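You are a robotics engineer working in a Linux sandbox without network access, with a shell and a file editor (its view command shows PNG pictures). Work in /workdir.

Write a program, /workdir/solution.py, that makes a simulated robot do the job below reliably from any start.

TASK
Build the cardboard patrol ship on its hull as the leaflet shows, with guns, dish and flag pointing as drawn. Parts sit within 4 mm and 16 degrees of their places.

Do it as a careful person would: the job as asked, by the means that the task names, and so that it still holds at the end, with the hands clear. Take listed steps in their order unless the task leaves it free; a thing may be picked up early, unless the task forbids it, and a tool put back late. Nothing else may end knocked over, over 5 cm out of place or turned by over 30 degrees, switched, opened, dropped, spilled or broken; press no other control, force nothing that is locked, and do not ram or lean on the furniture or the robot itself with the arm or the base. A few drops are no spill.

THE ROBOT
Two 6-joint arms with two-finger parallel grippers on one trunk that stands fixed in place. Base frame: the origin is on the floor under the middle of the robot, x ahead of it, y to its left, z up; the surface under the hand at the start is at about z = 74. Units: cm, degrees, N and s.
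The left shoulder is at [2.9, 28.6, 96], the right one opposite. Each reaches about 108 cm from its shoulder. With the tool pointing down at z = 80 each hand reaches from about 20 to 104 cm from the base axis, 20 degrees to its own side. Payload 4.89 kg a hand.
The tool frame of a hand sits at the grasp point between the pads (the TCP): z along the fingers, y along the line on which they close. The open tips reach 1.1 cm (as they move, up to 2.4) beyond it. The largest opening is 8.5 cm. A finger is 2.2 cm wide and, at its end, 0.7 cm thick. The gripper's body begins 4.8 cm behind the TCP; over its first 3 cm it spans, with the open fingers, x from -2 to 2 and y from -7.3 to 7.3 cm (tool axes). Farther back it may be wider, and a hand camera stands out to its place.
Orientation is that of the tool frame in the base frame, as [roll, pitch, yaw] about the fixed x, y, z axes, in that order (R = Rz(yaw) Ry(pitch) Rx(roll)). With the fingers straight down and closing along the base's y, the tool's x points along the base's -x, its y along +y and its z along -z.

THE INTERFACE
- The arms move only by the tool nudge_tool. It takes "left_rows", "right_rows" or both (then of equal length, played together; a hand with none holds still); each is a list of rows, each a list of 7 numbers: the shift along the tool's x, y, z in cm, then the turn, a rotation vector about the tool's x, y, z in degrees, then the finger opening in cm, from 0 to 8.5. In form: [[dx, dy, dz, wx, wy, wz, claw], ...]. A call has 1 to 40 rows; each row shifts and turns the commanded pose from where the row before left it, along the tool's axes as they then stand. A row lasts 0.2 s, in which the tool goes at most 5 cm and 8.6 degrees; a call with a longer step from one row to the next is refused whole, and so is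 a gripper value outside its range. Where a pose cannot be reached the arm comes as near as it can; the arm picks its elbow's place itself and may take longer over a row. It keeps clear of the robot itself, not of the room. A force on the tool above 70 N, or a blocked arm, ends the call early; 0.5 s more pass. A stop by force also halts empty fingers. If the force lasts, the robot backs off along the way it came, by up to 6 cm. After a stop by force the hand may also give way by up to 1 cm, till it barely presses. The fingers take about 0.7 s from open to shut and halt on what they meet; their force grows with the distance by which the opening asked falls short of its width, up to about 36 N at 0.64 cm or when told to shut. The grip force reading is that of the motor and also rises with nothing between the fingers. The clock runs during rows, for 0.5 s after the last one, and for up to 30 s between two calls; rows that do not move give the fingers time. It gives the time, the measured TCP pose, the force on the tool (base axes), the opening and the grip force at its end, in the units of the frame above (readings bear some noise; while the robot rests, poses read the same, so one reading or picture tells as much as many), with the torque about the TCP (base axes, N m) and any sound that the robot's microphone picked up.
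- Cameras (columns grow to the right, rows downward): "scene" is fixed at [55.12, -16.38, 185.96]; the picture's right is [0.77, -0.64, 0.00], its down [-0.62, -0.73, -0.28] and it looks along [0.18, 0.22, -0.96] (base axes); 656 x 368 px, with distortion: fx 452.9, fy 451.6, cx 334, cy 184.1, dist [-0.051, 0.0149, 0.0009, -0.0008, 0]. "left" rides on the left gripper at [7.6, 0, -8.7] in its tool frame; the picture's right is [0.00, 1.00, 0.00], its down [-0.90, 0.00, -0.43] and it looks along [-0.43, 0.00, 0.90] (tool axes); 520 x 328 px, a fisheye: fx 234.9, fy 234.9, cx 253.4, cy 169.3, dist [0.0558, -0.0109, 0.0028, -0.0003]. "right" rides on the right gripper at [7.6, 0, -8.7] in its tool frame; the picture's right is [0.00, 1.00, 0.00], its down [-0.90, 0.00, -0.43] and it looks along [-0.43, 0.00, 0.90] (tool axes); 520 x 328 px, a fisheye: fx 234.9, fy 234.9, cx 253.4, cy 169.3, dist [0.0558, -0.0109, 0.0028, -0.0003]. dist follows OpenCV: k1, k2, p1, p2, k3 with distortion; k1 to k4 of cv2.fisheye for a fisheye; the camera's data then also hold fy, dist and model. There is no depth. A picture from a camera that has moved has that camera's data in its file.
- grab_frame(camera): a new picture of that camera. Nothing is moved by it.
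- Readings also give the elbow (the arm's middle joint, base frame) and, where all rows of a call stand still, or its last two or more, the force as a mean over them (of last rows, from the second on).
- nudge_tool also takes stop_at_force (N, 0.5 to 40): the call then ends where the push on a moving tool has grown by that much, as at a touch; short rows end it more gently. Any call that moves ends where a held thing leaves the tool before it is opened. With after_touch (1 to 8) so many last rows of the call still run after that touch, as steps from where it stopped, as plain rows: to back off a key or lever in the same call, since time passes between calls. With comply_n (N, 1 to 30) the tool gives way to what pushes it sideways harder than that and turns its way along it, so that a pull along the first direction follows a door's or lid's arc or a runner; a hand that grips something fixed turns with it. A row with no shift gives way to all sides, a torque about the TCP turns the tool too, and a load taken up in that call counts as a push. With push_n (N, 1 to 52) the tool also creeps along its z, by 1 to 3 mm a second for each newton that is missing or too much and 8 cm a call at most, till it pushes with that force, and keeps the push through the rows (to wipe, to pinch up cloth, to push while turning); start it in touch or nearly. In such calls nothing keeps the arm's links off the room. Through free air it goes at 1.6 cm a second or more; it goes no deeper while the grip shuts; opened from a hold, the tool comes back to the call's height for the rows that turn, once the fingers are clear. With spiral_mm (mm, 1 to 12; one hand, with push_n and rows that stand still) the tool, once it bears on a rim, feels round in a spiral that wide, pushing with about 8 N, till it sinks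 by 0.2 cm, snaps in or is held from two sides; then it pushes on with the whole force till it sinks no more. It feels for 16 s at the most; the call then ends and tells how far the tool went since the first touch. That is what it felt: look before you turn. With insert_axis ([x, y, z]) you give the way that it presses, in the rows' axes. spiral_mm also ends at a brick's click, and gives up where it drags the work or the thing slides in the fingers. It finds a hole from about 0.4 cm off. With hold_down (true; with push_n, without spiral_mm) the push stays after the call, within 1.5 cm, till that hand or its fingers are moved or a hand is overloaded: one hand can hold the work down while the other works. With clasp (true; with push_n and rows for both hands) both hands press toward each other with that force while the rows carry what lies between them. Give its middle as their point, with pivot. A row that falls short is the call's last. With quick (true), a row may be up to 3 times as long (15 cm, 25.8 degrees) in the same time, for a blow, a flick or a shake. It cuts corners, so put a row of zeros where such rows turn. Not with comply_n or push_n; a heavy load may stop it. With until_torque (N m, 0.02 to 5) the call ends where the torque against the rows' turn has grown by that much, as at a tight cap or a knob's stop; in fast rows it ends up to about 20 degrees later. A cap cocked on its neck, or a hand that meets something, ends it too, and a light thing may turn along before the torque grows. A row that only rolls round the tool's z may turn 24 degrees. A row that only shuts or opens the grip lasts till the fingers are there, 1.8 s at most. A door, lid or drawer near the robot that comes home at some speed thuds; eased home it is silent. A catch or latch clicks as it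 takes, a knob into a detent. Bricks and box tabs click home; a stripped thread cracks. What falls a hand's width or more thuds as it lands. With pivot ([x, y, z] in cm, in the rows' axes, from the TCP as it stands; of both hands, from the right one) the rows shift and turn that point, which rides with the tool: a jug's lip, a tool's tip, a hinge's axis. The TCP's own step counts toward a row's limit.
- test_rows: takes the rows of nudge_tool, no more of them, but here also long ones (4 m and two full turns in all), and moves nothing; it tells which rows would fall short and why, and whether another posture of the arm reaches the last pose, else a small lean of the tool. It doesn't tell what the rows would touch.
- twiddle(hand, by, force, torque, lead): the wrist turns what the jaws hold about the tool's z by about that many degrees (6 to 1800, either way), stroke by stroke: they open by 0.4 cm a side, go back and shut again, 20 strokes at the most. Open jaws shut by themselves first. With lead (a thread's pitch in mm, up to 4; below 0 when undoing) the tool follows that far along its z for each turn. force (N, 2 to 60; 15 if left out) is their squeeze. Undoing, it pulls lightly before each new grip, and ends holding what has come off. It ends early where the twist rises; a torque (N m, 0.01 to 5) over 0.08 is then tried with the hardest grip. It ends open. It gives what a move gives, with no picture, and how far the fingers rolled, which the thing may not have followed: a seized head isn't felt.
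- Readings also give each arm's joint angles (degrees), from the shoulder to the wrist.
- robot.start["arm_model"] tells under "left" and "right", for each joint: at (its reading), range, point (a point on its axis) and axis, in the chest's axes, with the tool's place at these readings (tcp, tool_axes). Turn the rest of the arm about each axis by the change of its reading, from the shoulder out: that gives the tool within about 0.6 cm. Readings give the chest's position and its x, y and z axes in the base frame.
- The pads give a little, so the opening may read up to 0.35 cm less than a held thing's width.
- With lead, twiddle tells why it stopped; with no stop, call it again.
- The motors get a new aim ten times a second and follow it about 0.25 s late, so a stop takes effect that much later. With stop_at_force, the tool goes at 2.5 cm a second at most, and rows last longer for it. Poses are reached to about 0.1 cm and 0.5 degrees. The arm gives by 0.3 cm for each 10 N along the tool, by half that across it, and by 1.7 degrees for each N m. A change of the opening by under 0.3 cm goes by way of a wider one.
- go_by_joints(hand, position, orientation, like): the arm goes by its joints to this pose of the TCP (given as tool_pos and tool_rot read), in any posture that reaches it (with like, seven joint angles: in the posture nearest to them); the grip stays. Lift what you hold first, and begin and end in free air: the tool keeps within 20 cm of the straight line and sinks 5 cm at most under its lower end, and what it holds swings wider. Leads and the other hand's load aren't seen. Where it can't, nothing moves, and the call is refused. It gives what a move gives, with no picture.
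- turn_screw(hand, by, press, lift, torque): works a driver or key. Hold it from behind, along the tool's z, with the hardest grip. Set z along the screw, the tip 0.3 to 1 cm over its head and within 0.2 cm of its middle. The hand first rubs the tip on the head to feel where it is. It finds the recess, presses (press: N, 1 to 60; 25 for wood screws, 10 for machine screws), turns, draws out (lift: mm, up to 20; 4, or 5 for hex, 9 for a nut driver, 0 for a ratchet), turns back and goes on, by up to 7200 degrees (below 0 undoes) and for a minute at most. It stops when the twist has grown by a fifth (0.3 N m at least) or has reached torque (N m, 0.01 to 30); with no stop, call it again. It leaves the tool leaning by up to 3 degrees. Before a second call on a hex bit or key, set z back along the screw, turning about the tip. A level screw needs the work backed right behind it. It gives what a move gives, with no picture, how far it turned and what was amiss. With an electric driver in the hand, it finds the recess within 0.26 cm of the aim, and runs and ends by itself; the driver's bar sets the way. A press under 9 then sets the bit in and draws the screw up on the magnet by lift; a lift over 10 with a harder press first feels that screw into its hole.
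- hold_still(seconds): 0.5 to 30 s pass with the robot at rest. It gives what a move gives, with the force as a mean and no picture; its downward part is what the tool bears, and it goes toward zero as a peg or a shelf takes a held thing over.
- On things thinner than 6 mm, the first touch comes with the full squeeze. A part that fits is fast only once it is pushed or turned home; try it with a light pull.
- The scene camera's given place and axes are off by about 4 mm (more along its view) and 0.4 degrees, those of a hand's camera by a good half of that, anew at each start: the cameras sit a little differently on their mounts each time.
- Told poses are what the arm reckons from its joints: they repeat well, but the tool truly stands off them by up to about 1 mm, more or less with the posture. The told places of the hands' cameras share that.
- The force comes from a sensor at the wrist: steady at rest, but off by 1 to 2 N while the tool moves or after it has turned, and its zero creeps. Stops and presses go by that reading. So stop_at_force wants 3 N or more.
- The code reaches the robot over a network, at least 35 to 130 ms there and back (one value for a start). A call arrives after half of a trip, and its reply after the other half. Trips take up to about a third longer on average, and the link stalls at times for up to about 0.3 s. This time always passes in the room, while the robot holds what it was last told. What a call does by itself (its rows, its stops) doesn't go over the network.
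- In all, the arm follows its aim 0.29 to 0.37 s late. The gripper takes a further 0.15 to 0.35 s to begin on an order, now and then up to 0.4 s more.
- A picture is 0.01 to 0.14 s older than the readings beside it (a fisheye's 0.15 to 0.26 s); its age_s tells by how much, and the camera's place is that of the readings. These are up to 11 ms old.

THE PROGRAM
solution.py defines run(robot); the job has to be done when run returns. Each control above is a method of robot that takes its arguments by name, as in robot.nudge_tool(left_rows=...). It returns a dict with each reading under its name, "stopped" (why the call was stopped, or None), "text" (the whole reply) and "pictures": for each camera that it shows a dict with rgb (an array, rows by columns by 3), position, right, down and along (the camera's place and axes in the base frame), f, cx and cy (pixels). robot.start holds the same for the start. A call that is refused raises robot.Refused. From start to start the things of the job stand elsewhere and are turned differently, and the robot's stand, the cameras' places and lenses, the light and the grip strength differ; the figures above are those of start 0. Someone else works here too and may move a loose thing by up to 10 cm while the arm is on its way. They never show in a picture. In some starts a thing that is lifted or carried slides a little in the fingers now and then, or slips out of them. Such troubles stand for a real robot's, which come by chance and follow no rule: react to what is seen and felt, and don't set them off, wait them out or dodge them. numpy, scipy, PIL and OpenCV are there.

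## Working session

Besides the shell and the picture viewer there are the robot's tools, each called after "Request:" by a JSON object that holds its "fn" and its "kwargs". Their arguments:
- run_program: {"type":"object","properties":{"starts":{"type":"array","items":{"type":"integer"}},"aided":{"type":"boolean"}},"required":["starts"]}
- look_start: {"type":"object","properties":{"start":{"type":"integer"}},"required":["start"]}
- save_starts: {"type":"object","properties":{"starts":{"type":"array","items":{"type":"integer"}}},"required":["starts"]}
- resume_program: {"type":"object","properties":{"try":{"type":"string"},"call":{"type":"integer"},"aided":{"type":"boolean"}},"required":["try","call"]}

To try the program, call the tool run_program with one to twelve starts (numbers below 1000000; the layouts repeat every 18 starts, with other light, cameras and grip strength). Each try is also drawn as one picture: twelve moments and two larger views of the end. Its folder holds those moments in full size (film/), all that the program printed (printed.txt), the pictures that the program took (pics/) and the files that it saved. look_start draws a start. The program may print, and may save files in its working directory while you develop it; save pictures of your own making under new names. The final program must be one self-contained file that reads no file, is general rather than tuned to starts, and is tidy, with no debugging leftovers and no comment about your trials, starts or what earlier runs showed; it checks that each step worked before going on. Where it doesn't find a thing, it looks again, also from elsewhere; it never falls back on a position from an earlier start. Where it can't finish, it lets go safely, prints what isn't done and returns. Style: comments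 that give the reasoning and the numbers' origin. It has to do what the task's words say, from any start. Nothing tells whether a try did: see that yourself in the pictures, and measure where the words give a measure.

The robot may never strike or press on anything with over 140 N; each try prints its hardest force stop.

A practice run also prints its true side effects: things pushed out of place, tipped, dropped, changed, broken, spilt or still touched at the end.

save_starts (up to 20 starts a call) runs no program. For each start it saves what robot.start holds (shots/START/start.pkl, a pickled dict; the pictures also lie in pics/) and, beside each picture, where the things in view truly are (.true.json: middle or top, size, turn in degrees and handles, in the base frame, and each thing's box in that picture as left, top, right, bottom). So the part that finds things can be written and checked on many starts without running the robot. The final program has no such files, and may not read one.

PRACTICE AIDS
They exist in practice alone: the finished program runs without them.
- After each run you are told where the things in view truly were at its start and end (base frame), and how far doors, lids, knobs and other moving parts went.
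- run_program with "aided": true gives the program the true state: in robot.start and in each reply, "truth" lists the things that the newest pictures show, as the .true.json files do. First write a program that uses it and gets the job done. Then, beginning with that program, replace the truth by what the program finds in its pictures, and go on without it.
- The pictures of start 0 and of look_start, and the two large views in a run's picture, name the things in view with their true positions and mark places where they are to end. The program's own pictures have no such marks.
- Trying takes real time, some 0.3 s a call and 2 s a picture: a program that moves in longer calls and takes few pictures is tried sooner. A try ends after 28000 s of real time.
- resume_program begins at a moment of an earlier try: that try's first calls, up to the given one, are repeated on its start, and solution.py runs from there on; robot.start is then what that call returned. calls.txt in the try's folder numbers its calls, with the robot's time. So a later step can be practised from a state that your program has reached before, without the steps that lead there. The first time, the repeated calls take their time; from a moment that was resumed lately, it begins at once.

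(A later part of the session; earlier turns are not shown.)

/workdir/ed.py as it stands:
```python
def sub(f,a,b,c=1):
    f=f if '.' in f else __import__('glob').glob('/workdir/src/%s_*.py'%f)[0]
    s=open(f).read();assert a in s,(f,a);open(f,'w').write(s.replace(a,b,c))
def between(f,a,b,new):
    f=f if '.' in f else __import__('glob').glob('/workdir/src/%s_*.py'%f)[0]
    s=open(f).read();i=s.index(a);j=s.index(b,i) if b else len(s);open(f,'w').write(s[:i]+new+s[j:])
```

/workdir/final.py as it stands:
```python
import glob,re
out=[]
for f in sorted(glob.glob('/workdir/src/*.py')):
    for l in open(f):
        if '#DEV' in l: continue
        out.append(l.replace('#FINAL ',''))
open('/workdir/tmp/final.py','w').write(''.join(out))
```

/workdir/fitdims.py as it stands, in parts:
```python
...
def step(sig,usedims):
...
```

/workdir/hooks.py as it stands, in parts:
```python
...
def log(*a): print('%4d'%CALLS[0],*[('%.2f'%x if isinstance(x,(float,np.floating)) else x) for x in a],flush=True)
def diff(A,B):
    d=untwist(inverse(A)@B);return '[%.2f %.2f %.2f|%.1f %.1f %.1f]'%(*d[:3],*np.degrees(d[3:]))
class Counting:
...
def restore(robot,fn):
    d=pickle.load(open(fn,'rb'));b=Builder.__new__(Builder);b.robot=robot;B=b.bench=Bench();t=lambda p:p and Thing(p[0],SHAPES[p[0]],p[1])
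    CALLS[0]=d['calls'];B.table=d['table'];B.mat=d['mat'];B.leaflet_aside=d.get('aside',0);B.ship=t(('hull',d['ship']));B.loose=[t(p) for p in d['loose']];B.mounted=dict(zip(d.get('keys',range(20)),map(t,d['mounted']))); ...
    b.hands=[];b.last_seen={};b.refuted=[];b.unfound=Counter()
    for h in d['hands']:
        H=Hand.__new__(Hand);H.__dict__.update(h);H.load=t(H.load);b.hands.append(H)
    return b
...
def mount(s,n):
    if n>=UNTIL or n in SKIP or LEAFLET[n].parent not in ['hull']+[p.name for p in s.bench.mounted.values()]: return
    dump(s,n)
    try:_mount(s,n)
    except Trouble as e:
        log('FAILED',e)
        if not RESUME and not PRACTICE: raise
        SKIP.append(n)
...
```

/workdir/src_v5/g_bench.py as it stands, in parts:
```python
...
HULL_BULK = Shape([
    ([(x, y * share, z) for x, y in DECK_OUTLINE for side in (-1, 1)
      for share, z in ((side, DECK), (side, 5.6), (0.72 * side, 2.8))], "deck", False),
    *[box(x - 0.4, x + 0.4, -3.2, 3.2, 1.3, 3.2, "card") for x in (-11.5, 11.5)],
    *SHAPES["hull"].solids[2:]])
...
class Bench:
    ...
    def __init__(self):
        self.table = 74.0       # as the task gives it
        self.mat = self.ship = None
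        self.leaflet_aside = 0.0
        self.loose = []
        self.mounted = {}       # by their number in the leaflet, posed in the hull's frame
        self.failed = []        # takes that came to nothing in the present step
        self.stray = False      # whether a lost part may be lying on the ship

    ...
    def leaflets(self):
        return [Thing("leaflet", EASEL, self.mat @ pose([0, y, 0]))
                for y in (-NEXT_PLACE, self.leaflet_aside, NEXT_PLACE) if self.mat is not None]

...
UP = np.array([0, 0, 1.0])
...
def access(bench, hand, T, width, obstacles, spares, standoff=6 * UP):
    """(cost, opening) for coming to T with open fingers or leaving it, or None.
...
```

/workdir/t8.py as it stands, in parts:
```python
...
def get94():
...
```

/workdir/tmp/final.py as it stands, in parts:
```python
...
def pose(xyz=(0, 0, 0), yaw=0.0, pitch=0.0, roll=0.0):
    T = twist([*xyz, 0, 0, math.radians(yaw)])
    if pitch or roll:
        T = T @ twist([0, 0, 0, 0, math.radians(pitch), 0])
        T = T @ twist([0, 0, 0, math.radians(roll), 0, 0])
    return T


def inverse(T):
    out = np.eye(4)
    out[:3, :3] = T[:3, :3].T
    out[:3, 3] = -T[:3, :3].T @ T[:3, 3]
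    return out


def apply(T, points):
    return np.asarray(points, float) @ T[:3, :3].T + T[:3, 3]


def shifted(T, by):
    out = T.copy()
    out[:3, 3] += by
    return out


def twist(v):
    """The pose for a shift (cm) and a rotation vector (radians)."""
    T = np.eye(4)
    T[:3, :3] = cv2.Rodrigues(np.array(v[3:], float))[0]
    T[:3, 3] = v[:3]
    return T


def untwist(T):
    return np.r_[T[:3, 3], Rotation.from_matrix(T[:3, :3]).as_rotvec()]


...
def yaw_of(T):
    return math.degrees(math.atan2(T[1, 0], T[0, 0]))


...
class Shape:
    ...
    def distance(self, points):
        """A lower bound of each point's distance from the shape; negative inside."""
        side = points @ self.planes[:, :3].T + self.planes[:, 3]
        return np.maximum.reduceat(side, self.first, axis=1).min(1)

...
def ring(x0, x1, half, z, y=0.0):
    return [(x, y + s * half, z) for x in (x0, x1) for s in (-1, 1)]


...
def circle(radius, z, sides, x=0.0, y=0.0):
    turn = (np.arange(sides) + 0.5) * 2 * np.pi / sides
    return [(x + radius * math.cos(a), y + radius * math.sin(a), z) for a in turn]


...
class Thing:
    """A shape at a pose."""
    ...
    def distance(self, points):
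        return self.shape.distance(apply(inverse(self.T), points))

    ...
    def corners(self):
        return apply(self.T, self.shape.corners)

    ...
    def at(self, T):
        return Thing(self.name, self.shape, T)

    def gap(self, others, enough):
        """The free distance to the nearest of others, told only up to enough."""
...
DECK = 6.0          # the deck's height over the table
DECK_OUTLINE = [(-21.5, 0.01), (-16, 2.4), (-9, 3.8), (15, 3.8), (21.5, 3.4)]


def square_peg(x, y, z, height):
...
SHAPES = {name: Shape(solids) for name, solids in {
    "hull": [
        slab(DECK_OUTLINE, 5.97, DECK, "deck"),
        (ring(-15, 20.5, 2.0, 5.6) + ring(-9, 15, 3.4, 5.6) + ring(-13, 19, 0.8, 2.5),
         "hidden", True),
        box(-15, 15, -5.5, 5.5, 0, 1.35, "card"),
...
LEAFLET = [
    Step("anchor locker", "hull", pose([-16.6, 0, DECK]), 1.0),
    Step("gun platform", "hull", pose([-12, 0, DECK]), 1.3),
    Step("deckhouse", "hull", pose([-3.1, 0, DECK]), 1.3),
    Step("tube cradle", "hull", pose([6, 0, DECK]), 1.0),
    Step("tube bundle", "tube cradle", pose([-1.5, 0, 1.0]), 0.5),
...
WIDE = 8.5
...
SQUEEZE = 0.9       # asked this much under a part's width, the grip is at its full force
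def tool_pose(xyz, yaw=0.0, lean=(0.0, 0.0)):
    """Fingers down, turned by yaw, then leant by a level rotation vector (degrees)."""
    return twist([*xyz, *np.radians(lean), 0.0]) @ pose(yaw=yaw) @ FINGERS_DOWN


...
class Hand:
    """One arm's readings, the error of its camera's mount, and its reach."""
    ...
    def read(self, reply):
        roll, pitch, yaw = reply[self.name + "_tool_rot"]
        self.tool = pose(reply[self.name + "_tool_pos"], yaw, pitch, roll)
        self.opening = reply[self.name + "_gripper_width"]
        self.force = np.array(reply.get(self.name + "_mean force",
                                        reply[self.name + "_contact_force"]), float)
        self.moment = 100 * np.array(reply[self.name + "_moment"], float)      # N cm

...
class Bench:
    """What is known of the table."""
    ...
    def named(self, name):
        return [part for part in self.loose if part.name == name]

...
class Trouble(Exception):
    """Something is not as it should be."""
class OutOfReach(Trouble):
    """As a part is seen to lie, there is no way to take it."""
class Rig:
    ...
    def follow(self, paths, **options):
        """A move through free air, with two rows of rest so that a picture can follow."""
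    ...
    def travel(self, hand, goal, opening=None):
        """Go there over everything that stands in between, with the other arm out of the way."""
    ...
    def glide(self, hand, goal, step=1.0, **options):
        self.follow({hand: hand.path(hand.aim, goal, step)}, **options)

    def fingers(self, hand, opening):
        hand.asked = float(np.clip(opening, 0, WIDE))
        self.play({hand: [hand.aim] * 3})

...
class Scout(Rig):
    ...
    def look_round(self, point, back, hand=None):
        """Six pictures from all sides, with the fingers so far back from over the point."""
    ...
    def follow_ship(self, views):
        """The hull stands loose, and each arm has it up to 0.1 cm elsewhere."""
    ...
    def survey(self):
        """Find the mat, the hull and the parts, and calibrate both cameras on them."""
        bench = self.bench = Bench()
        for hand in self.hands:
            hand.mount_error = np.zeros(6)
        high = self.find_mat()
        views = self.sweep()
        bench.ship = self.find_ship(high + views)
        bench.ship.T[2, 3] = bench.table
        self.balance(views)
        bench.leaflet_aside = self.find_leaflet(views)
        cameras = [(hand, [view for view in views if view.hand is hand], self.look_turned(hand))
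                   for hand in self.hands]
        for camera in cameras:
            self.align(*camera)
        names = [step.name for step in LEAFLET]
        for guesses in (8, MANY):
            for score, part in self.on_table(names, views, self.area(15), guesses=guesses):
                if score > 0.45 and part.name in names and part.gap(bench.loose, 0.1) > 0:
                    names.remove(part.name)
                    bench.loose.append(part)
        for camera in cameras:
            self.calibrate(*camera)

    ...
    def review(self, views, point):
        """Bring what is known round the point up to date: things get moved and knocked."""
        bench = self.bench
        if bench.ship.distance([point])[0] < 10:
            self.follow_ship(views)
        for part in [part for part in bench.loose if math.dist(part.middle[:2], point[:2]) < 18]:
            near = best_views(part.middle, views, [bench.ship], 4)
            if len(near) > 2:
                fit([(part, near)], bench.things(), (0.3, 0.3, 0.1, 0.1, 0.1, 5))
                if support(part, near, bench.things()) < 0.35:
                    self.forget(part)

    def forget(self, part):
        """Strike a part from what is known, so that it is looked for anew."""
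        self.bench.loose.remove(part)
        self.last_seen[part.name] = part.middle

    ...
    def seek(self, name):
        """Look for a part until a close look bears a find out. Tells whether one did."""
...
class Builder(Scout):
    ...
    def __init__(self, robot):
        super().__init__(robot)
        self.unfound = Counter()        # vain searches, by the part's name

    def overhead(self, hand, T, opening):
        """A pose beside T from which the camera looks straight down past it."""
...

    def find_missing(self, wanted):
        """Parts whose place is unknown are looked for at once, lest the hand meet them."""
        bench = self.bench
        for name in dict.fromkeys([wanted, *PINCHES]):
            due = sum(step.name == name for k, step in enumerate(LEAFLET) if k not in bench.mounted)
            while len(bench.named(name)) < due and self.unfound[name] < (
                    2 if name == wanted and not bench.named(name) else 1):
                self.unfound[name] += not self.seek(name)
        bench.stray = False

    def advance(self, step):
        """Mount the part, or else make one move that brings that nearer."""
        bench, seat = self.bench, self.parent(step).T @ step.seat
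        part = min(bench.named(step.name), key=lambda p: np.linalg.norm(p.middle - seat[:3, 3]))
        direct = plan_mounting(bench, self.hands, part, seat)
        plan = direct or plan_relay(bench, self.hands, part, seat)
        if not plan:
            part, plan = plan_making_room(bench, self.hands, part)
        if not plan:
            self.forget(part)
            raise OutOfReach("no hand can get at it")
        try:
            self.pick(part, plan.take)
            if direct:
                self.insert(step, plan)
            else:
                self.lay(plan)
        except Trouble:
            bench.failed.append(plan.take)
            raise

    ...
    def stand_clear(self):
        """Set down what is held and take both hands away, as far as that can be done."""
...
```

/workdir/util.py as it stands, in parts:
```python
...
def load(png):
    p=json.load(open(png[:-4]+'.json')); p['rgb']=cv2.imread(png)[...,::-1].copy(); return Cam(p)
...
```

View /workdir/tmp/c94.png

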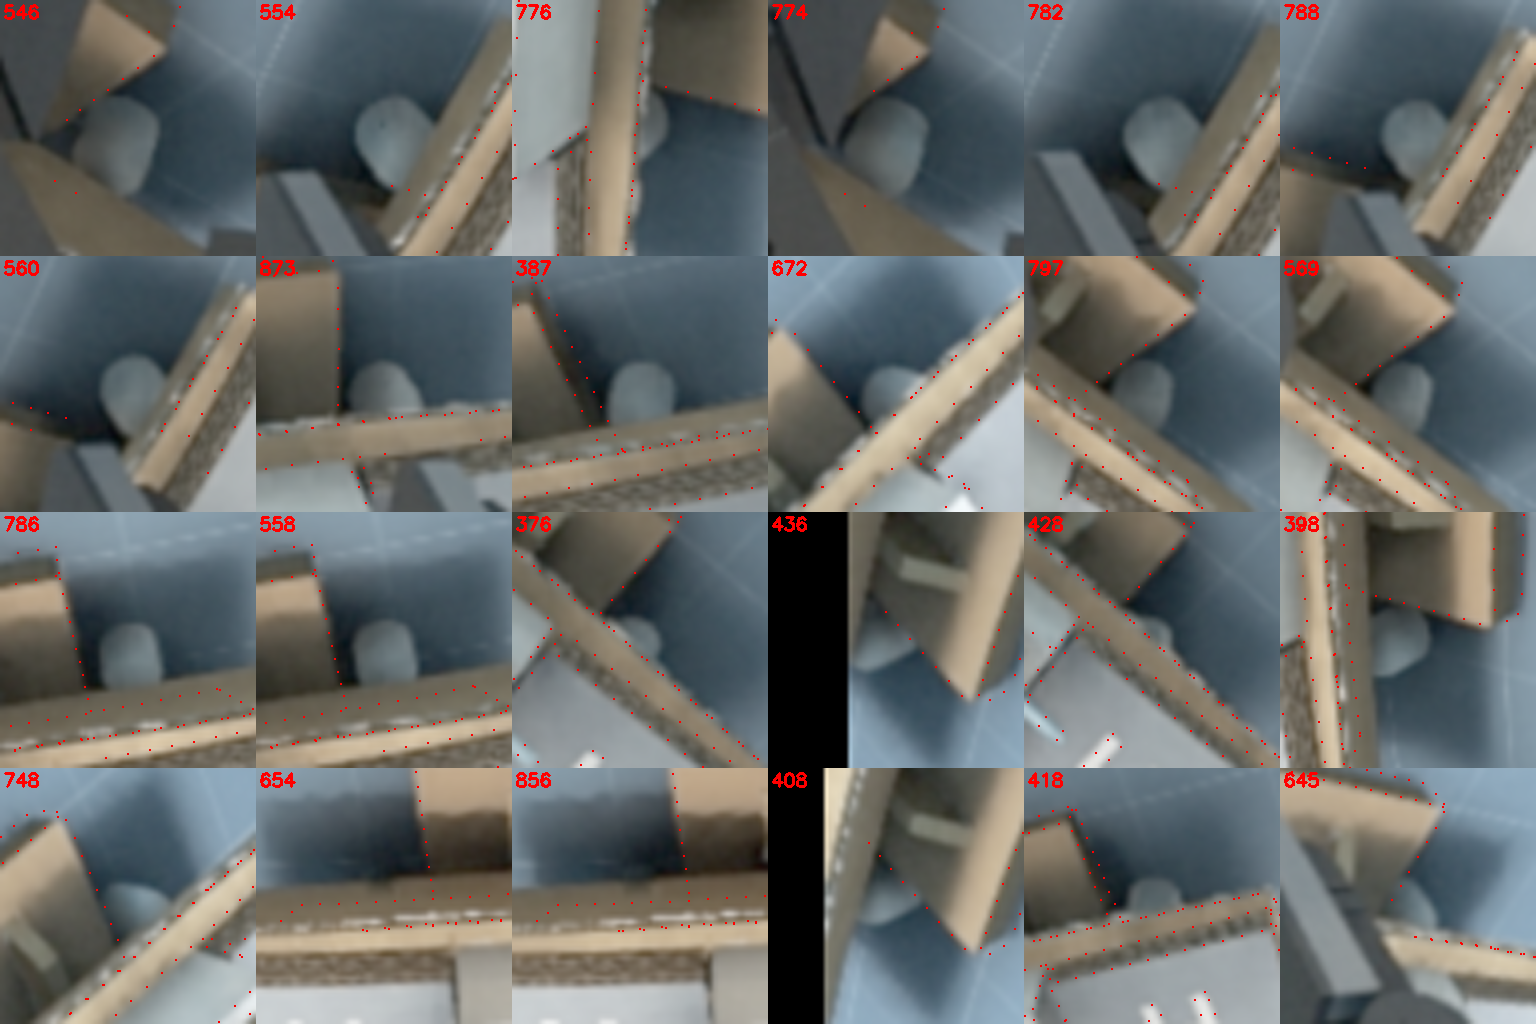

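```bash
cd /workdir && rm -rf src_v6 && cp -r src src_v6 && python - <<'E'
from ed import *
s=open('src/g_bench.py').read()
s=s.rstrip('\n')+'''


def plan_swing(bench, hands):
    """A hand and its path that slide the hull, held across the stern, off what may have rolled
    under there; or None. It stays well within the 5 cm and 30 degrees that the task allows."""
    hull, others = Thing("hull", HULL_BULK, bench.ship.T), bench.leaflets() + bench.loose
    hidden = apply(hull.T, ring(16, 20, 2, 1) + ring(16, 20, 2, DECK))
    goals = [hull.at(bench.berth @ pose(shift, yaw))
             for shift in circle(4.2, 0, 14) + circle(2, 0, 6) for yaw in range(-24, 25, 4)]
    for goal in sorted(goals, key=lambda goal: -goal.distance(hidden).min()):
        move = untwist(inverse(hull.T) @ goal.T)
        way = [hull.T @ twist(share * move) for share in np.linspace(0, 1, 36)]
        if any(hull.at(T).gap(others, 0.4) < 0.4 for T in way[::-5]):
            continue
        for hand, yaw in itertools.product(hands, (0, 180)):
            path = [T @ tool_pose([19.5, 0, DECK], yaw) for T in way]
            if all(access(bench, hand, T, STERN_WIDTH, others, [1.5]) for T in path[::5]):
                return hand, path
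'''
open('src/g_bench.py','w').write(s)
sub('g','''        self.leaflet_aside = 0.0
''','''        self.berth = None       # the hull's pose as it was found
        self.leaflet_aside = 0.0
''')
sub('b','''(15, 3.8), (21.5, 3.4)]
''','''(15, 3.8), (21.5, 3.4)]
STERN_WIDTH = 7.0   # 2 cm from the deck's end
''')
sub('i','''        names = [step.name for step in LEAFLET]
        for guesses''','''        bench.berth, names = bench.ship.T, [step.name for step in LEAFLET]
        for guesses''')
sub('j','''    def advance(self, step):''','''    def swing_stern(self):
        """The stern overhangs the table too low for the fingers, so slide it aside."""
        ship, plan = self.bench.ship, plan_swing(self.bench, self.hands)
        if not plan:
            raise OutOfReach("there is no room to slide the hull")
        hand, path = plan
        self.travel(hand, shifted(path[0], 4 * UP), WIDE)
        try:
            self.glide(hand, path[0], 0.5, stop_at_force=8)
            self.fingers(hand, STERN_WIDTH - SQUEEZE / 2)
            log("SWING", hand.name, hand.opening, hand.force)  #DEV
            if not hand.is_empty:
                self.follow({hand: path}, stop_at_force=8)
        finally:
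            moved = hand.tool @ inverse(path[0]) @ ship.T
            ship.T = pose([*moved[:2, 3], ship.T[2, 3]], yaw_of(moved))
            log("SWUNG", hand.opening, hand.force, ship.T[:3, 3], yaw_of(ship.T))  #DEV
            self.fingers(hand, WIDE)
            self.glide(hand, shifted(hand.aim, 4 * UP))
        self.follow_ship(self.look_round(ship.T[:3, 3] + (ship.height + 9) * UP, 4))
        log("SEEN", ship.T[:3, 3], yaw_of(ship.T))  #DEV

    def advance(self, step):''')
E
cat > tmp/try94.py <<'E'
def run(robot):
    robot=Counting(robot);b=restore(robot,'/workdir/tmp/s94.pkl');b.bench.berth=b.bench.ship.T
    for h in b.hands: h.read(robot.start);h.aim=h.tool;h.asked=min(h.opening,8.5)
    b.last_seen['radome']=apply(b.bench.ship.T,[18,0,0])
    try:
        b.swing_stern();b.mount(13)
    except Exception:
        import traceback;traceback.print_exc(file=sys.stdout)
    b.stand_clear()
    print('\n'*3000)
E
python - <<'E'
from t8 import *
b,B,V=get94();B.berth=B.ship.T;t=time.time();h,p=plan_swing(B,b.hands);print(h.name,diff(B.ship.T,p[-1]@inverse(p[0])@B.ship.T),diff(p[0],p[-1]),time.time()-t)
E
./mk.sh hooks.py tmp/try94.py
```

```text
left [-4.09 0.93 -0.00|-0.0 0.0 24.0] [5.78 8.87 0.00|0.0 0.0 -24.0] 0.018497228622436523
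```

Request:
{"fn": "resume_program", "kwargs": {"try": "029_start94", "call": 343, "aided": false}}

```text
start 94: the program ran to its end; ended at 791 s after 65 calls; force stops 0; side effects: none; picture: runs/031_start94/film.png
truly, at the start (base frame, cm): model hull middle [63.5, 8.0, 77.6], turned -90.0 degrees; deckhouse middle [76.0, 36.2, 75.8], turned -92.0 degrees; bridge middle [73.8, 24.7, 75.9], turned -68.0 degrees; mast tower middle [48.5, 10.2, 77.1], turned -101.0 degrees; mast platform middle [93.0, -19.4, 75.0], turned 118.0 degrees; mast middle [73.3, 14.0, 76.1], turned 26.0 degrees; radar dish middle [86.2, 6.4, 75.6], turned 178.0 degrees; red flag middle [75.9, -7.8, 76.2], turned -130.0 degrees; radome middle [76.1, -25.3, 75.1], turned -105.0 degrees; gun platform middle [45.2, 35.0, 75.6], turned 67.0 degrees; main gun middle [50.7, 17.6, 74.9], turned 76.0 degrees; anchor locker middle [58.0, -19.3, 74.7], turned 148.0 degrees; tube cradle middle [81.7, 22.0, 74.7], turned -93.0 degrees; tube bundle middle [83.0, 14.6, 74.7], turned -117.0 degrees; tube bundle middle [44.0, 19.7, 74.7], turned 133.0 degrees; hangar middle [75.6, -0.9, 75.8], turned 35.0 degrees
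truly, at the end (base frame, cm): model hull middle [64.4, 12.2, 77.6], turned -66.0 degrees; deckhouse middle [63.2, 15.0, 81.8], turned -67.0 degrees; bridge middle [64.0, 13.1, 84.3], turned -68.0 degrees; mast tower middle [48.5, 10.2, 77.1], turned -101.0 degrees; mast platform middle [93.0, -19.4, 75.0], turned 118.0 degrees; mast middle [73.3, 14.0, 76.1], turned 26.0 degrees; radar dish middle [86.2, 6.4, 75.6], turned 178.0 degrees; red flag middle [75.9, -7.8, 76.2], turned -130.0 degrees; radome middle [63.4, 14.4, 86.1], turned -41.0 degrees; gun platform middle [59.6, 23.1, 81.6], turned 114.0 degrees; main gun middle [50.7, 17.6, 74.9], turned 76.0 degrees; anchor locker middle [57.8, 27.4, 80.7], turned -156.0 degrees; tube cradle middle [66.8, 6.6, 80.7], turned -66.0 degrees; tube bundle middle [66.2, 8.0, 81.7], turned -67.0 degrees; tube bundle middle [67.4, 5.3, 81.7], turned 113.0 degrees; hangar middle [69.2, 1.1, 81.8], turned -66.0 degrees
```

```bash
cd /workdir && grep -v '^$' runs/031_start94/printed.txt | cut -c1-170 | head -50; sed -n 344,350p runs/031_start94/calls.txt; grep -n "def mount" -A66 src/j_build.py | grep -v DEV | sed -n '1,24p;42,66p'
```

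```text
   1    mv r 32 [ 42.07 -59.93 110.24] e [0.07 0.07 0.24] 0.22 F [-3.64  2.39  6.22] M [-19. -41. -25.] w 8.53 
   2    mv l 29 [ 63.43 -11.62  84.04] e [-0.02 -0.    0.04] 0.22 F [0.91 1.02 0.45] M [-3.  8.  6.] w 8.53 
   3    mv l 11 [ 63.39 -11.57  79.97] e [-0.06  0.05 -0.03] 0.22 F [-0.17  0.18  0.04] M [-1. -3. -1.] w 8.53 
   4    mv l 3 [ 63.39 -11.59  80.01] e [-0.04  0.01  0.02] 0.15 F [-0.03 -0.19  0.75] M [13. 13. -5.] w 7.13 
   4 SWING left 7.13 [-0.03 -0.19  0.75]
   5    mv l 38 [72.26 -5.81 80.01] e [-0.05  0.02  0.01] 0.10 F [-0.16 -0.78  0.91] M [ 12.  -9. -23.] w 7.13 
   5 SWUNG 7.13 [-0.16 -0.78  0.91] [64.32 12.01 74.  ] -66.00
   6    mv l 3 [72.26 -5.81 80.01] e [-0.03  0.01  0.01] 0.08 F [ 0.1   0.01 -0.17] M [-5.  0. -1.] w 8.48 
   7    mv l 6 [72.27 -5.79 83.99] e [-0.02  0.03 -0.01] 0.08 F [-0.18  0.05 -0.74] M [-3. -5. -3.] w 8.48 
   8    mv l 20 [68.18 12.97 95.3 ] e [-0.02 -0.05  0.  ] 0.29 F [ 0.21  0.52 -0.19] M [-2.  4.  1.] w 8.48 
  10    mv l 11 [65.37 15.89 95.33] e [-0.02  0.02  0.03] 0.20 F [0.57 0.24 0.16] M [-4. 14.  1.] w 8.48 
  12    mv l 13 [61.55 14.83 95.3 ] e [ 0.03 -0.03  0.  ] 0.37 F [ 0.06 -0.12 -0.29] M [-3.  1. -2.] w 8.48 
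  14    mv l 11 [60.46 11.06 95.28] e [ 0.01  0.05 -0.02] 0.22 F [-0.22 -0.82 -0.52] M [-1. -4. -7.] w 8.48 
  16    mv l 11 [63.27  8.21 95.3 ] e [0.01 0.05 0.  ] 0.33 F [-0.86 -1.45 -1.11] M [ 4. -9. -9.] w 8.48 
  18    mv l 11 [67.06  9.15 95.36] e [-0.07 -0.02  0.06] 0.38 F [-1.21 -2.47 -1.36] M [ 15. -16. -10.] w 8.48 
  19   ship [-0.04 0.14 -0.15|-0.0 0.0 -0.6] [-0.04 0.15 -0.15|-0.0 0.0 -0.6] [64.44 12.1  73.85] 0.56 0.58
  19 SEEN [64.44 12.1  73.85] -66.56
  19 CHECKPOINT 13 clock 661.90 cpu 2.37 MB 126
  20    mv l 26 [ 41.96  59.95 110.02] e [-0.04 -0.05  0.02] 0.00 F [-0.08 -0.57 -0.71] M [ 4. -9. -5.] w 8.48 
  21    mv r 32 [ 67.29 -10.96  86.75] e [-0.06  0.04 -0.25] 0.33 F [-7.7   4.82 13.04] M [ -39. -107.  -49.] w 8.53 
  23    mv r 13 [ 64.65 -13.97  87.06] e [ 0.01 -0.04  0.06] 0.31 F [-6.94  4.41 12.36] M [-34. -86. -44.] w 8.53 
  25    mv r 13 [ 60.75 -13.09  87.03] e [ 0.01 -0.04  0.03] 0.12 F [-5.14  2.88  8.74] M [-21. -67. -35.] w 8.53 
  27    mv r 13 [59.56 -9.28 87.04] e [ 0.01 -0.05  0.04] 0.12 F [-3.38  1.53  5.18] M [-11. -37. -20.] w 8.53 
  29    mv r 13 [62.25 -6.29 87.06] e [-0.01  0.01  0.06] 0.44 F [-1.09  0.07  1.68] M [  1. -15.  -8.] w 8.53 
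  31    mv r 13 [66.18 -7.19 87.  ] e [ 0.02 -0.01  0.  ] 0.34 F [ 0.16 -0.24 -0.81] M [ 2. -1.  2.] w 8.53 
  32   ship [-0.03 -0.03 0.10|0.0 -0.0 0.3] [-0.03 -0.03 0.10|0.0 -0.0 0.3] [64.41 12.12 73.95] 0.65 0.67
  32 SEEK radome 0.60 [64.5 -8.6 75. ] 2; 0.59 [64.5 -8.7 75. ] 2; 0.58 [64.5 -8.7 75. ] 2;
  33    mv r 6 [65.86 -7.19 84.66] e [ 0.01 -0.06  0.03] 0.31 F [ 0.7  -0.05 -1.12] M [5. 7. 1.] w 8.53 
  35    mv r 13 [63.88 -6.72 87.57] e [-0.01 -0.   -0.06] 0.20 F [-0.92  0.54  1.73] M [  4. -11.  -7.] w 8.53 
  37    mv r 14 [62.56 -8.23 83.12] e [-0.   -0.02 -0.01] 0.29 F [-2.88  2.45  5.36] M [-24. -41. -19.] w 8.53 
  39    mv r 13 [ 63.18 -10.09  80.16] e [-0.01  0.02  0.03] 0.28 F [-5.07  3.7   9.1 ] M [-33. -71. -33.] w 8.53 
  41    mv r 14 [ 65.13 -10.56  84.6 ] e [-0.02 -0.04 -0.03] 0.24 F [-7.21  4.73 12.17] M [-41. -98. -46.] w 8.53 
  43    mv r 14 [66.49 -8.97 87.63] e [0.01 0.06 0.  ] 0.26 F [-7.81  4.61 13.53] M [ -38. -102.  -51.] w 8.53 
  44   ship [0.01 0.03 0.04|-0.0 0.0 -0.2] [0.01 0.03 0.04|-0.0 0.0 -0.2] [64.44 12.12 73.98] 0.62 0.64
  44 EXAM radome [64.59 -8.63 75.07] [-0.    0.02  1.  ] like 0.61 flat 0.59 odd 0.00 ev 84.43 (np.float64(16.0), array([-0.,  0., -1.]))
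  44 STEP radome direct left lean 0.00 w 1.80 cost 1.92
  45    mv r 33 [ 42.07 -60.02 110.09] e [ 0.07 -0.02  0.09] 0.25 F [-3.53  1.8   6.36] M [-19. -46. -23.] w 8.53 
  46    mv l 28 [64.59 -8.56 86.18] e [-0.    0.09  0.04] 0.13 F [-0.15 -1.43 -0.87] M [ 9. -4. -7.] w 3.40 
  47   see [-0.11 -0.11 -0.00|-0.0 -0.0 -8.4] 0.78 0.78 74.00
  48    mv l 9 [64.54 -8.51 79.81] e [ 0.07  0.04 -0.01] 0.10 F [-0.16 -1.55 -0.76] M [15. -2. -9.] w 3.40 
  49   see [-0.03 -0.02 0.05|-0.0 -0.0 7.4] 0.77 0.77 74.05
  50    mv l 9 [64.5  -8.49 76.73] e [0.04 0.04 0.04] 0.19 F [-0.4   0.34  0.2 ] M [-5. -5.  1.] w 3.40 
  51   see [0.01 -0.01 0.03|0.0 -0.0 -13.0] 0.70 0.70 74.07
  52    mv l 3 [64.49 -8.49 76.73] e [0.01 0.02 0.03] 0.15 F [-0.29  0.47  0.24] M [-5. -6.  0.] w 1.76 
  52   shut [-0.00 -0.00 0.00|-0.0 0.0 12.8] dw -0.04
  53    mv l 17 [66.23 21.67 93.59] e [-0.08  0.02 -0.05] 0.07 F [-0.26  0.23 -0.1 ] M [ 1. -5. -1.] w 1.76 
  54   load 0 0.65 [0.   0.14 0.  ] 0.00 0.67 [-0.    0.13  0.03] 0.00 0.70 [-0.34  0.11  0.46] 11.12
  54   ship [0.04 -0.13 0.07|-0.0 -0.0 0.1] [0.04 -0.13 0.07|-0.0 -0.0 0.1] [64.34 12.04 74.06] 0.72 0.74
  55    mv l 8 [63.55 14.5  89.64] e [-0.   -0.01 -0.  ] 0.07 F [-0.55 -0.32  0.01] M [  5. -11.   1.] w 1.76 
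  56   load 0 0.69 [ 0.   -0.01  0.  ] 0.01 0.71 [ 0.   -0.01  0.03] 0.00 0.77 [-0.3  -0.02  0.4 ] 10.96
344 618.2 s nudge_tool
345 624.8 s nudge_tool
346 627.8 s nudge_tool
347 629.5 s nudge_tool
348 637.8 s nudge_tool
349 639.5 s nudge_tool
350 641.5 s nudge_tool
310:    def mount(self, number):
311-        """A part that falls on its back takes four rounds; there is room for three such falls."""
312-        step, self.bench.failed, unreached = LEAFLET[number], [], 0
313-        for _ in range(14):
314-            try:
315-                self.empty_hands()
316-                self.find_missing(step.name)
317-                if not self.bench.named(step.name):
318-                    break
319-                if self.accept(number):
320-                    return
321-                self.advance(step)
322-                if self.accept(number):
323-                    return
324-            except Trouble as trouble:
325-                print(f"{step.name}: {trouble}")
327-                unreached += isinstance(trouble, OutOfReach)
328-                if unreached == 2:
329-                    raise
330-        lack = "mounted" if self.bench.named(step.name) else "found"
331-        raise Trouble(f"the {step.name} could not be {lack}")
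332-
333-    def inspect(self):
334-        """Look the whole ship over. What is not seen in its place counts as undone again."""
353-        surveyed = False
354-        for _ in range(4):
355-            try:
356-                if not surveyed:
357-                    self.survey()
358-                    surveyed = True
359-                for number in range(len(LEAFLET)):
360-                    if number not in self.bench.mounted:
361-                        self.mount(number)
362-                self.inspect()
363-                if len(self.bench.mounted) == len(LEAFLET):
364-                    return
365-            except (Trouble, ValueError, IndexError, cv2.error) as trouble:
366-                # Pictures that leave a fit nothing to work on are a setback like any other.
367-                print(f"Setback: {trouble}")
370-                self.stand_clear()
371-
372-    def stand_clear(self):
373-        """Set down what is held and take both hands away, as far as that can be done."""
374-        parking = [functools.partial(self.park, hand) for hand in self.hands]
375-        for action in (self.empty_hands, *parking):
376-            try:
```

View /workdir/runs/031_start94/film.png

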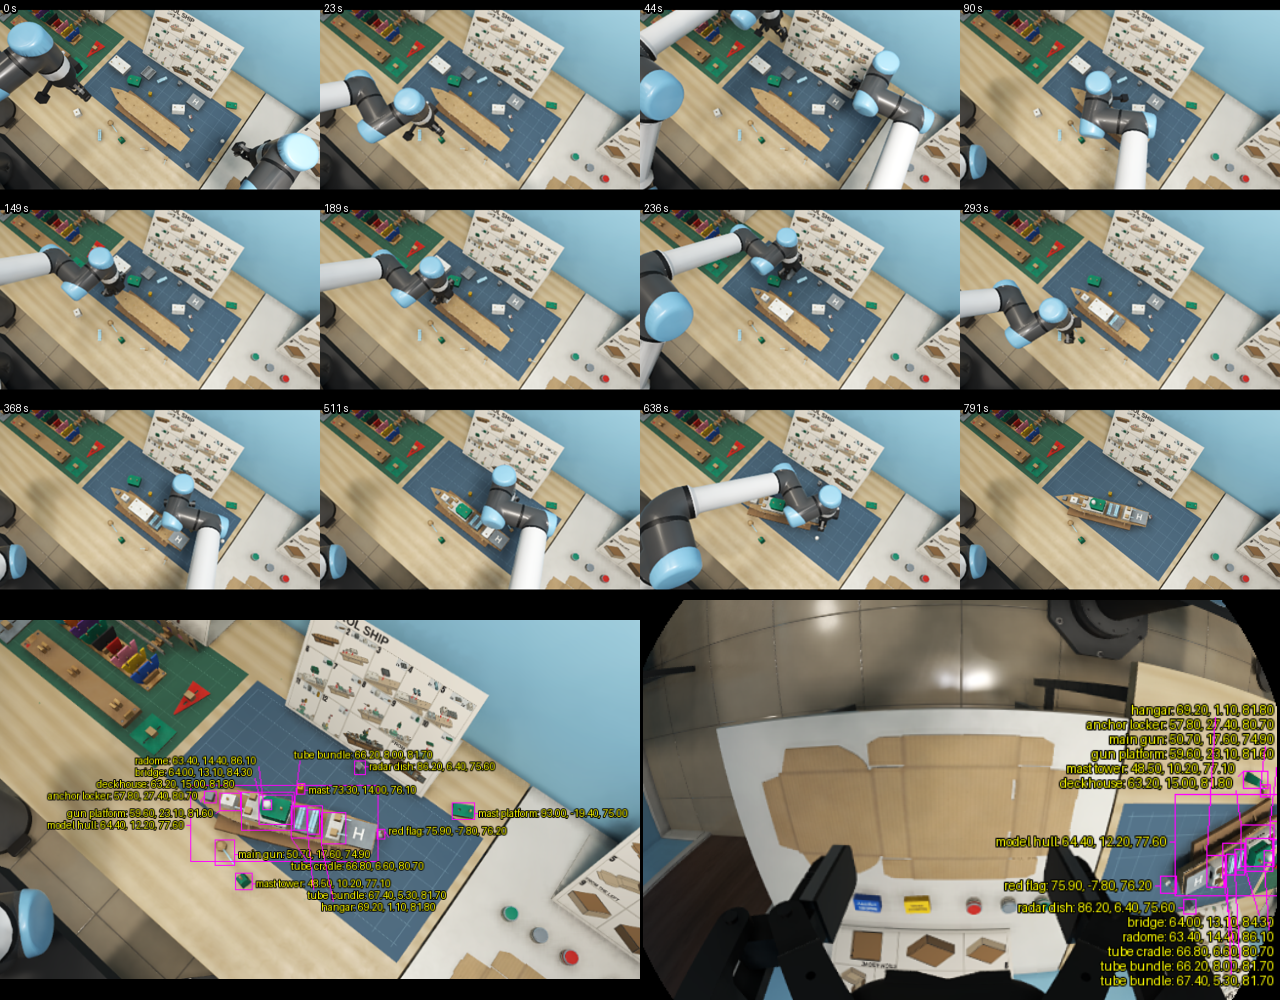

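```bash
cd /workdir && python - <<'E'
from ed import *
between('g','def plan_swing(',None,'''def plan_sliding(bench, hands, place):
    """A hand and its path that slide the hull, held across its stern, off a place; or None.
    It goes 4 cm and 24 degrees at most, where the task lets a thing shift by 5 and 30."""
    hull, others = Thing("hull", HULL_BULK, bench.ship.T), bench.leaflets() + bench.loose
    column = [(*place[:2], bench.table + z) for z in (1, DECK)]
    goals = [hull.at(hull.T @ pose(shift, yaw))
             for shift in circle(2, 0, 6) + circle(4, 0, 15) for yaw in range(-24, 25, 4)]
    # The fingers want 5 cm round the place, and 3 cm beside the other parts.
    goals.sort(key=lambda goal: -2 * min(*goal.distance(column), 5) - goal.gap(others, 3))
    for goal in goals:
        move = untwist(inverse(hull.T) @ goal.T)
        way = [hull.T @ twist(share * move) for share in np.linspace(0, 1, 36)]
        if all(hull.at(T).gap(others, 0.4) >= 0.4 for T in way[::5]):
            for hand, yaw in itertools.product(hands, (0, 180)):
                path = [T @ tool_pose([19.5, 0, DECK], yaw) for T in way]
                if all(access(bench, hand, T, STERN_WIDTH, others, [1.5]) for T in path[::5]):
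                    return hand, path
''')
sub('g','''        self.berth = None       # the hull's pose as it was found
''','')
sub('b','STERN_WIDTH = 7.0 ','STERN_WIDTH = 7.1 ')
sub('i','''        bench.berth, names = bench.ship.T, [step.name for step in LEAFLET]''','''        names = [step.name for step in LEAFLET]''')
between('j','    def swing_stern(self):','    def advance(self, step):','')
sub('j','''    def find_missing(self, wanted):''','''    def slide_hull(self, place):
        """The hull's ends overhang the table too low for the fingers. As a last resort it is
        slid off the place where a part may have rolled, and only once, so that it stays near."""
        plan = not self.hull_slid and plan_sliding(self.bench, self.hands, place)
        if not plan:
            return
        ship, (hand, path) = self.bench.ship, plan
        self.hull_slid = True
        self.travel(hand, shifted(path[0], 6 * UP), WIDE)
        try:
            self.glide(hand, path[0], 0.5, stop_at_force=8)
            self.fingers(hand, STERN_WIDTH - SQUEEZE / 2)
            log("SWING", hand.name, hand.opening, hand.force)  #DEV
            if hand.is_empty:
                raise Trouble("the fingers did not shut on the hull")
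            self.follow({hand: path}, stop_at_force=8)
        finally:
            moved = hand.tool @ inverse(path[0]) @ ship.T
            ship.T = pose([*moved[:2, 3], ship.T[2, 3]], yaw_of(moved))
            log("SWUNG", hand.opening, hand.force, ship.T[:3, 3], yaw_of(ship.T))  #DEV
            self.fingers(hand, WIDE)
            self.glide(hand, shifted(hand.aim, 6 * UP))
        self.follow_ship(self.look_round(ship.T[:3, 3] + (ship.height + 9) * UP, 4))

    def find_missing(self, wanted):''')
sub('j','''                self.unfound[name] += not self.seek(name)''','''                if self.unfound[name]:
                    # What shows nowhere may be under the stern.
                    self.last_seen[name] = apply(bench.ship.T, [17, 0, 0])
                    self.slide_hull(self.last_seen[name])
                self.unfound[name] += not self.seek(name)''')
sub('j','''            self.forget(part)
            raise OutOfReach''','''            self.forget(part)
            if part.corners[:, 2].min() < bench.table + 0.5 and part.gap([bench.ship], 3) < 3:
                self.slide_hull(part.middle)
            raise OutOfReach''')
sub('j','''vain searches, by the part's name
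''','''vain searches, by the part's name
        self.hull_slid = False
''')
E
cat > t9.py <<'E'
# is there a way to slide the hull in every layout, at several stages?
from t5 import *
for s in range(18):
    st=pickle.load(open(f'shots/{s}/start.pkl','rb'));H=[Hand(n,st) for n in('left','right')]
    fs=[f for f in glob.glob('runs/0[12]*/state_0.pkl') if int(f.split('start')[1].split('/')[0])%18==s]
    d=pickle.load(open(sorted(fs)[-1],'rb'));B=Bench();t=lambda p:Thing(p[0],SHAPES[p[0]],p[1])
    B.mat=d['mat'];B.leaflet_aside=d.get('aside',0);B.ship=t(('hull',d['ship']));B.loose=[t(p) for p in d['loose']];out=[]
    for k,step in enumerate(LEAFLET):
        if B.named(step.name):B.loose.remove(B.named(step.name)[0])
        if k in(0,9,13,19):
            pl=apply(B.ship.T,[17,0,0]);t0=time.time();p=plan_sliding(B,H,pl)
            if p:
                g=Thing('h',HULL_BULK,p[1][-1]@inverse(p[1][0])@B.ship.T);out.append('%.1f/%.1f'%(g.distance([pl+6*UP,pl+UP]).min(),g.gap(B.loose,3)))
            else: out.append('None')
    print(s,*out,'%.1fs'%(time.time()-t0))
E
python t9.py
```

```text
0 5.2/0.5 5.2/1.4 5.2/1.4 5.4/3.0 0.0s
1 5.2/0.6 5.2/0.6 5.2/3.0 5.4/3.0 0.0s
2 4.2/1.6 5.2/2.8 5.2/2.8 5.4/3.0 0.0s
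3 4.9/0.7 5.2/2.5 5.4/3.0 5.4/3.0 0.0s
4 1.0/1.1 4.2/1.3 5.2/3.0 5.4/3.0 0.0s
5 4.2/0.4 4.2/1.7 5.4/3.0 5.4/3.0 0.0s
6 -0.0/2.4 1.7/1.1 5.2/3.0 5.4/3.0 0.0s
7 2.4/1.2 4.2/1.3 4.2/1.9 5.4/3.0 0.0s
8 5.2/0.4 4.2/2.6 5.2/3.0 5.3/3.0 0.0s
9 2.4/0.6 2.4/0.6 2.4/0.6 5.4/3.0 0.0s
10 3.7/1.2 3.4/2.3 3.4/2.3 5.4/3.0 0.0s
11 4.4/1.8 4.4/1.8 4.4/1.8 5.4/3.0 0.0s
12 3.6/0.6 3.7/0.6 4.4/0.5 5.4/3.0 0.0s
13 3.4/1.7 5.2/3.0 5.4/3.0 5.4/3.0 0.0s
14 5.4/3.0 5.4/3.0 5.4/3.0 5.4/3.0 0.0s
15 5.4/0.6 5.4/3.0 5.4/3.0 5.4/3.0 0.0s
16 4.8/1.1 5.4/3.0 5.4/3.0 5.4/3.0 0.0s
17 2.1/1.0 4.2/1.8 5.4/3.0 5.4/3.0 0.0s
```

```bash
cd /workdir && python final.py && awk 'length>100' tmp/final.py; grep -n 'DEV\|[^p.]log("' tmp/final.py; cp tmp/final.py solution.py && python -m py_compile solution.py && cp solution.py final_v4.py && wc -l solution.py && diff final_v3.py solution.py
```

```text
2281 solution.py
257a258
> STERN_WIDTH = 7.1   # 2 cm from the deck's end
1503a1505,1523
> def plan_sliding(bench, hands, place):
>     """A hand and its path that slide the hull, held across its stern, off a place; or None.
>     It goes 4 cm and 24 degrees at most, where the task lets a thing shift by 5 and 30."""
>     hull, others = Thing("hull", HULL_BULK, bench.ship.T), bench.leaflets() + bench.loose
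>     column = [(*place[:2], bench.table + z) for z in (1, DECK)]
>     goals = [hull.at(hull.T @ pose(shift, yaw))
>              for shift in circle(2, 0, 6) + circle(4, 0, 15) for yaw in range(-24, 25, 4)]
>     # The fingers want 5 cm round the place, and 3 cm beside the other parts.
>     goals.sort(key=lambda goal: -2 * min(*goal.distance(column), 5) - goal.gap(others, 3))
>     for goal in goals:
>         move = untwist(inverse(hull.T) @ goal.T)
>         way = [hull.T @ twist(share * move) for share in np.linspace(0, 1, 36)]
>         if all(hull.at(T).gap(others, 0.4) >= 0.4 for T in way[::5]):
>             for hand, yaw in itertools.product(hands, (0, 180)):
>                 path = [T @ tool_pose([19.5, 0, DECK], yaw) for T in way]
>                 if all(access(bench, hand, T, STERN_WIDTH, others, [1.5]) for T in path[::5]):
>                     return hand, path
> 
> 
1895a1916
>         self.hull_slid = False
2125a2147,2168
>     def slide_hull(self, place):
>         """The hull's ends overhang the table too low for the fingers. As a last resort it is
>         slid off the place where a part may have rolled, and only once, so that it stays near."""
>         plan = not self.hull_slid and plan_sliding(self.bench, self.hands, place)
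>         if not plan:
>             return
>         ship, (hand, path) = self.bench.ship, plan
>         self.hull_slid = True
>         self.travel(hand, shifted(path[0], 6 * UP), WIDE)
>         try:
>             self.glide(hand, path[0], 0.5, stop_at_force=8)
>             self.fingers(hand, STERN_WIDTH - SQUEEZE / 2)
>             if hand.is_empty:
>                 raise Trouble("the fingers did not shut on the hull")
>             self.follow({hand: path}, stop_at_force=8)
>         finally:
>             moved = hand.tool @ inverse(path[0]) @ ship.T
>             ship.T = pose([*moved[:2, 3], ship.T[2, 3]], yaw_of(moved))
>             self.fingers(hand, WIDE)
>             self.glide(hand, shifted(hand.aim, 6 * UP))
>         self.follow_ship(self.look_round(ship.T[:3, 3] + (ship.height + 9) * UP, 4))
> 
2132a2176,2179
>                 if self.unfound[name]:
>                     # What shows nowhere may be under the stern.
>                     self.last_seen[name] = apply(bench.ship.T, [17, 0, 0])
>                     self.slide_hull(self.last_seen[name])
2145a2193,2194
>             if part.corners[:, 2].min() < bench.table + 0.5 and part.gap([bench.ship], 3) < 3:
>                 self.slide_hull(part.middle)
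```

Request:
{"fn": "run_program", "kwargs": {"starts": [94]}}

```text
start 94: the program ran to its end; ended at 1151 s after 565 calls; force stops 0; side effects: none; picture: runs/032_start94/film.png
truly, at the start (base frame, cm): model hull middle [63.5, 8.0, 77.6], turned -90.0 degrees; deckhouse middle [76.0, 36.2, 75.8], turned -92.0 degrees; bridge middle [73.8, 24.7, 75.9], turned -68.0 degrees; mast tower middle [48.5, 10.2, 77.1], turned -101.0 degrees; mast platform middle [93.0, -19.4, 75.0], turned 118.0 degrees; mast middle [73.3, 14.0, 76.1], turned 26.0 degrees; radar dish middle [86.2, 6.4, 75.6], turned 178.0 degrees; red flag middle [75.9, -7.8, 76.2], turned -130.0 degrees; radome middle [76.1, -25.3, 75.1], turned -105.0 degrees; gun platform middle [45.2, 35.0, 75.6], turned 67.0 degrees; main gun middle [50.7, 17.6, 74.9], turned 76.0 degrees; anchor locker middle [58.0, -19.3, 74.7], turned 148.0 degrees; tube cradle middle [81.7, 22.0, 74.7], turned -93.0 degrees; tube bundle middle [83.0, 14.6, 74.7], turned -117.0 degrees; tube bundle middle [44.0, 19.7, 74.7], turned 133.0 degrees; hangar middle [75.6, -0.9, 75.8], turned 35.0 degrees
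truly, at the end (base frame, cm): model hull middle [63.5, 8.0, 77.6], turned -90.0 degrees; deckhouse middle [63.5, 11.2, 81.8], turned -90.0 degrees; bridge middle [63.5, 9.2, 84.3], turned -90.0 degrees; mast tower middle [63.5, 7.5, 88.1], turned -90.0 degrees; mast platform middle [63.5, 8.4, 90.0], turned -90.0 degrees; mast middle [63.5, 7.5, 92.1], turned 90.0 degrees; radar dish middle [63.5, 10.0, 91.6], turned -90.0 degrees; red flag middle [63.5, 7.0, 95.4], turned -91.0 degrees; radome middle [63.5, 10.7, 86.1], turned -88.0 degrees; gun platform middle [63.5, 20.1, 81.6], turned 89.0 degrees; main gun middle [63.5, 22.2, 83.1], turned -91.0 degrees; anchor locker middle [63.5, 24.6, 80.7], turned -180.0 degrees; tube cradle middle [63.5, 2.1, 80.7], turned -90.0 degrees; tube bundle middle [63.5, 3.6, 81.7], turned -91.0 degrees; tube bundle middle [63.5, 0.6, 81.7], turned 89.0 degrees; hangar middle [63.5, -4.0, 81.8], turned -90.0 degrees
anchor locker: it is not where it was
small gun: it has slipped out of the fingers
All parts are mounted.
```

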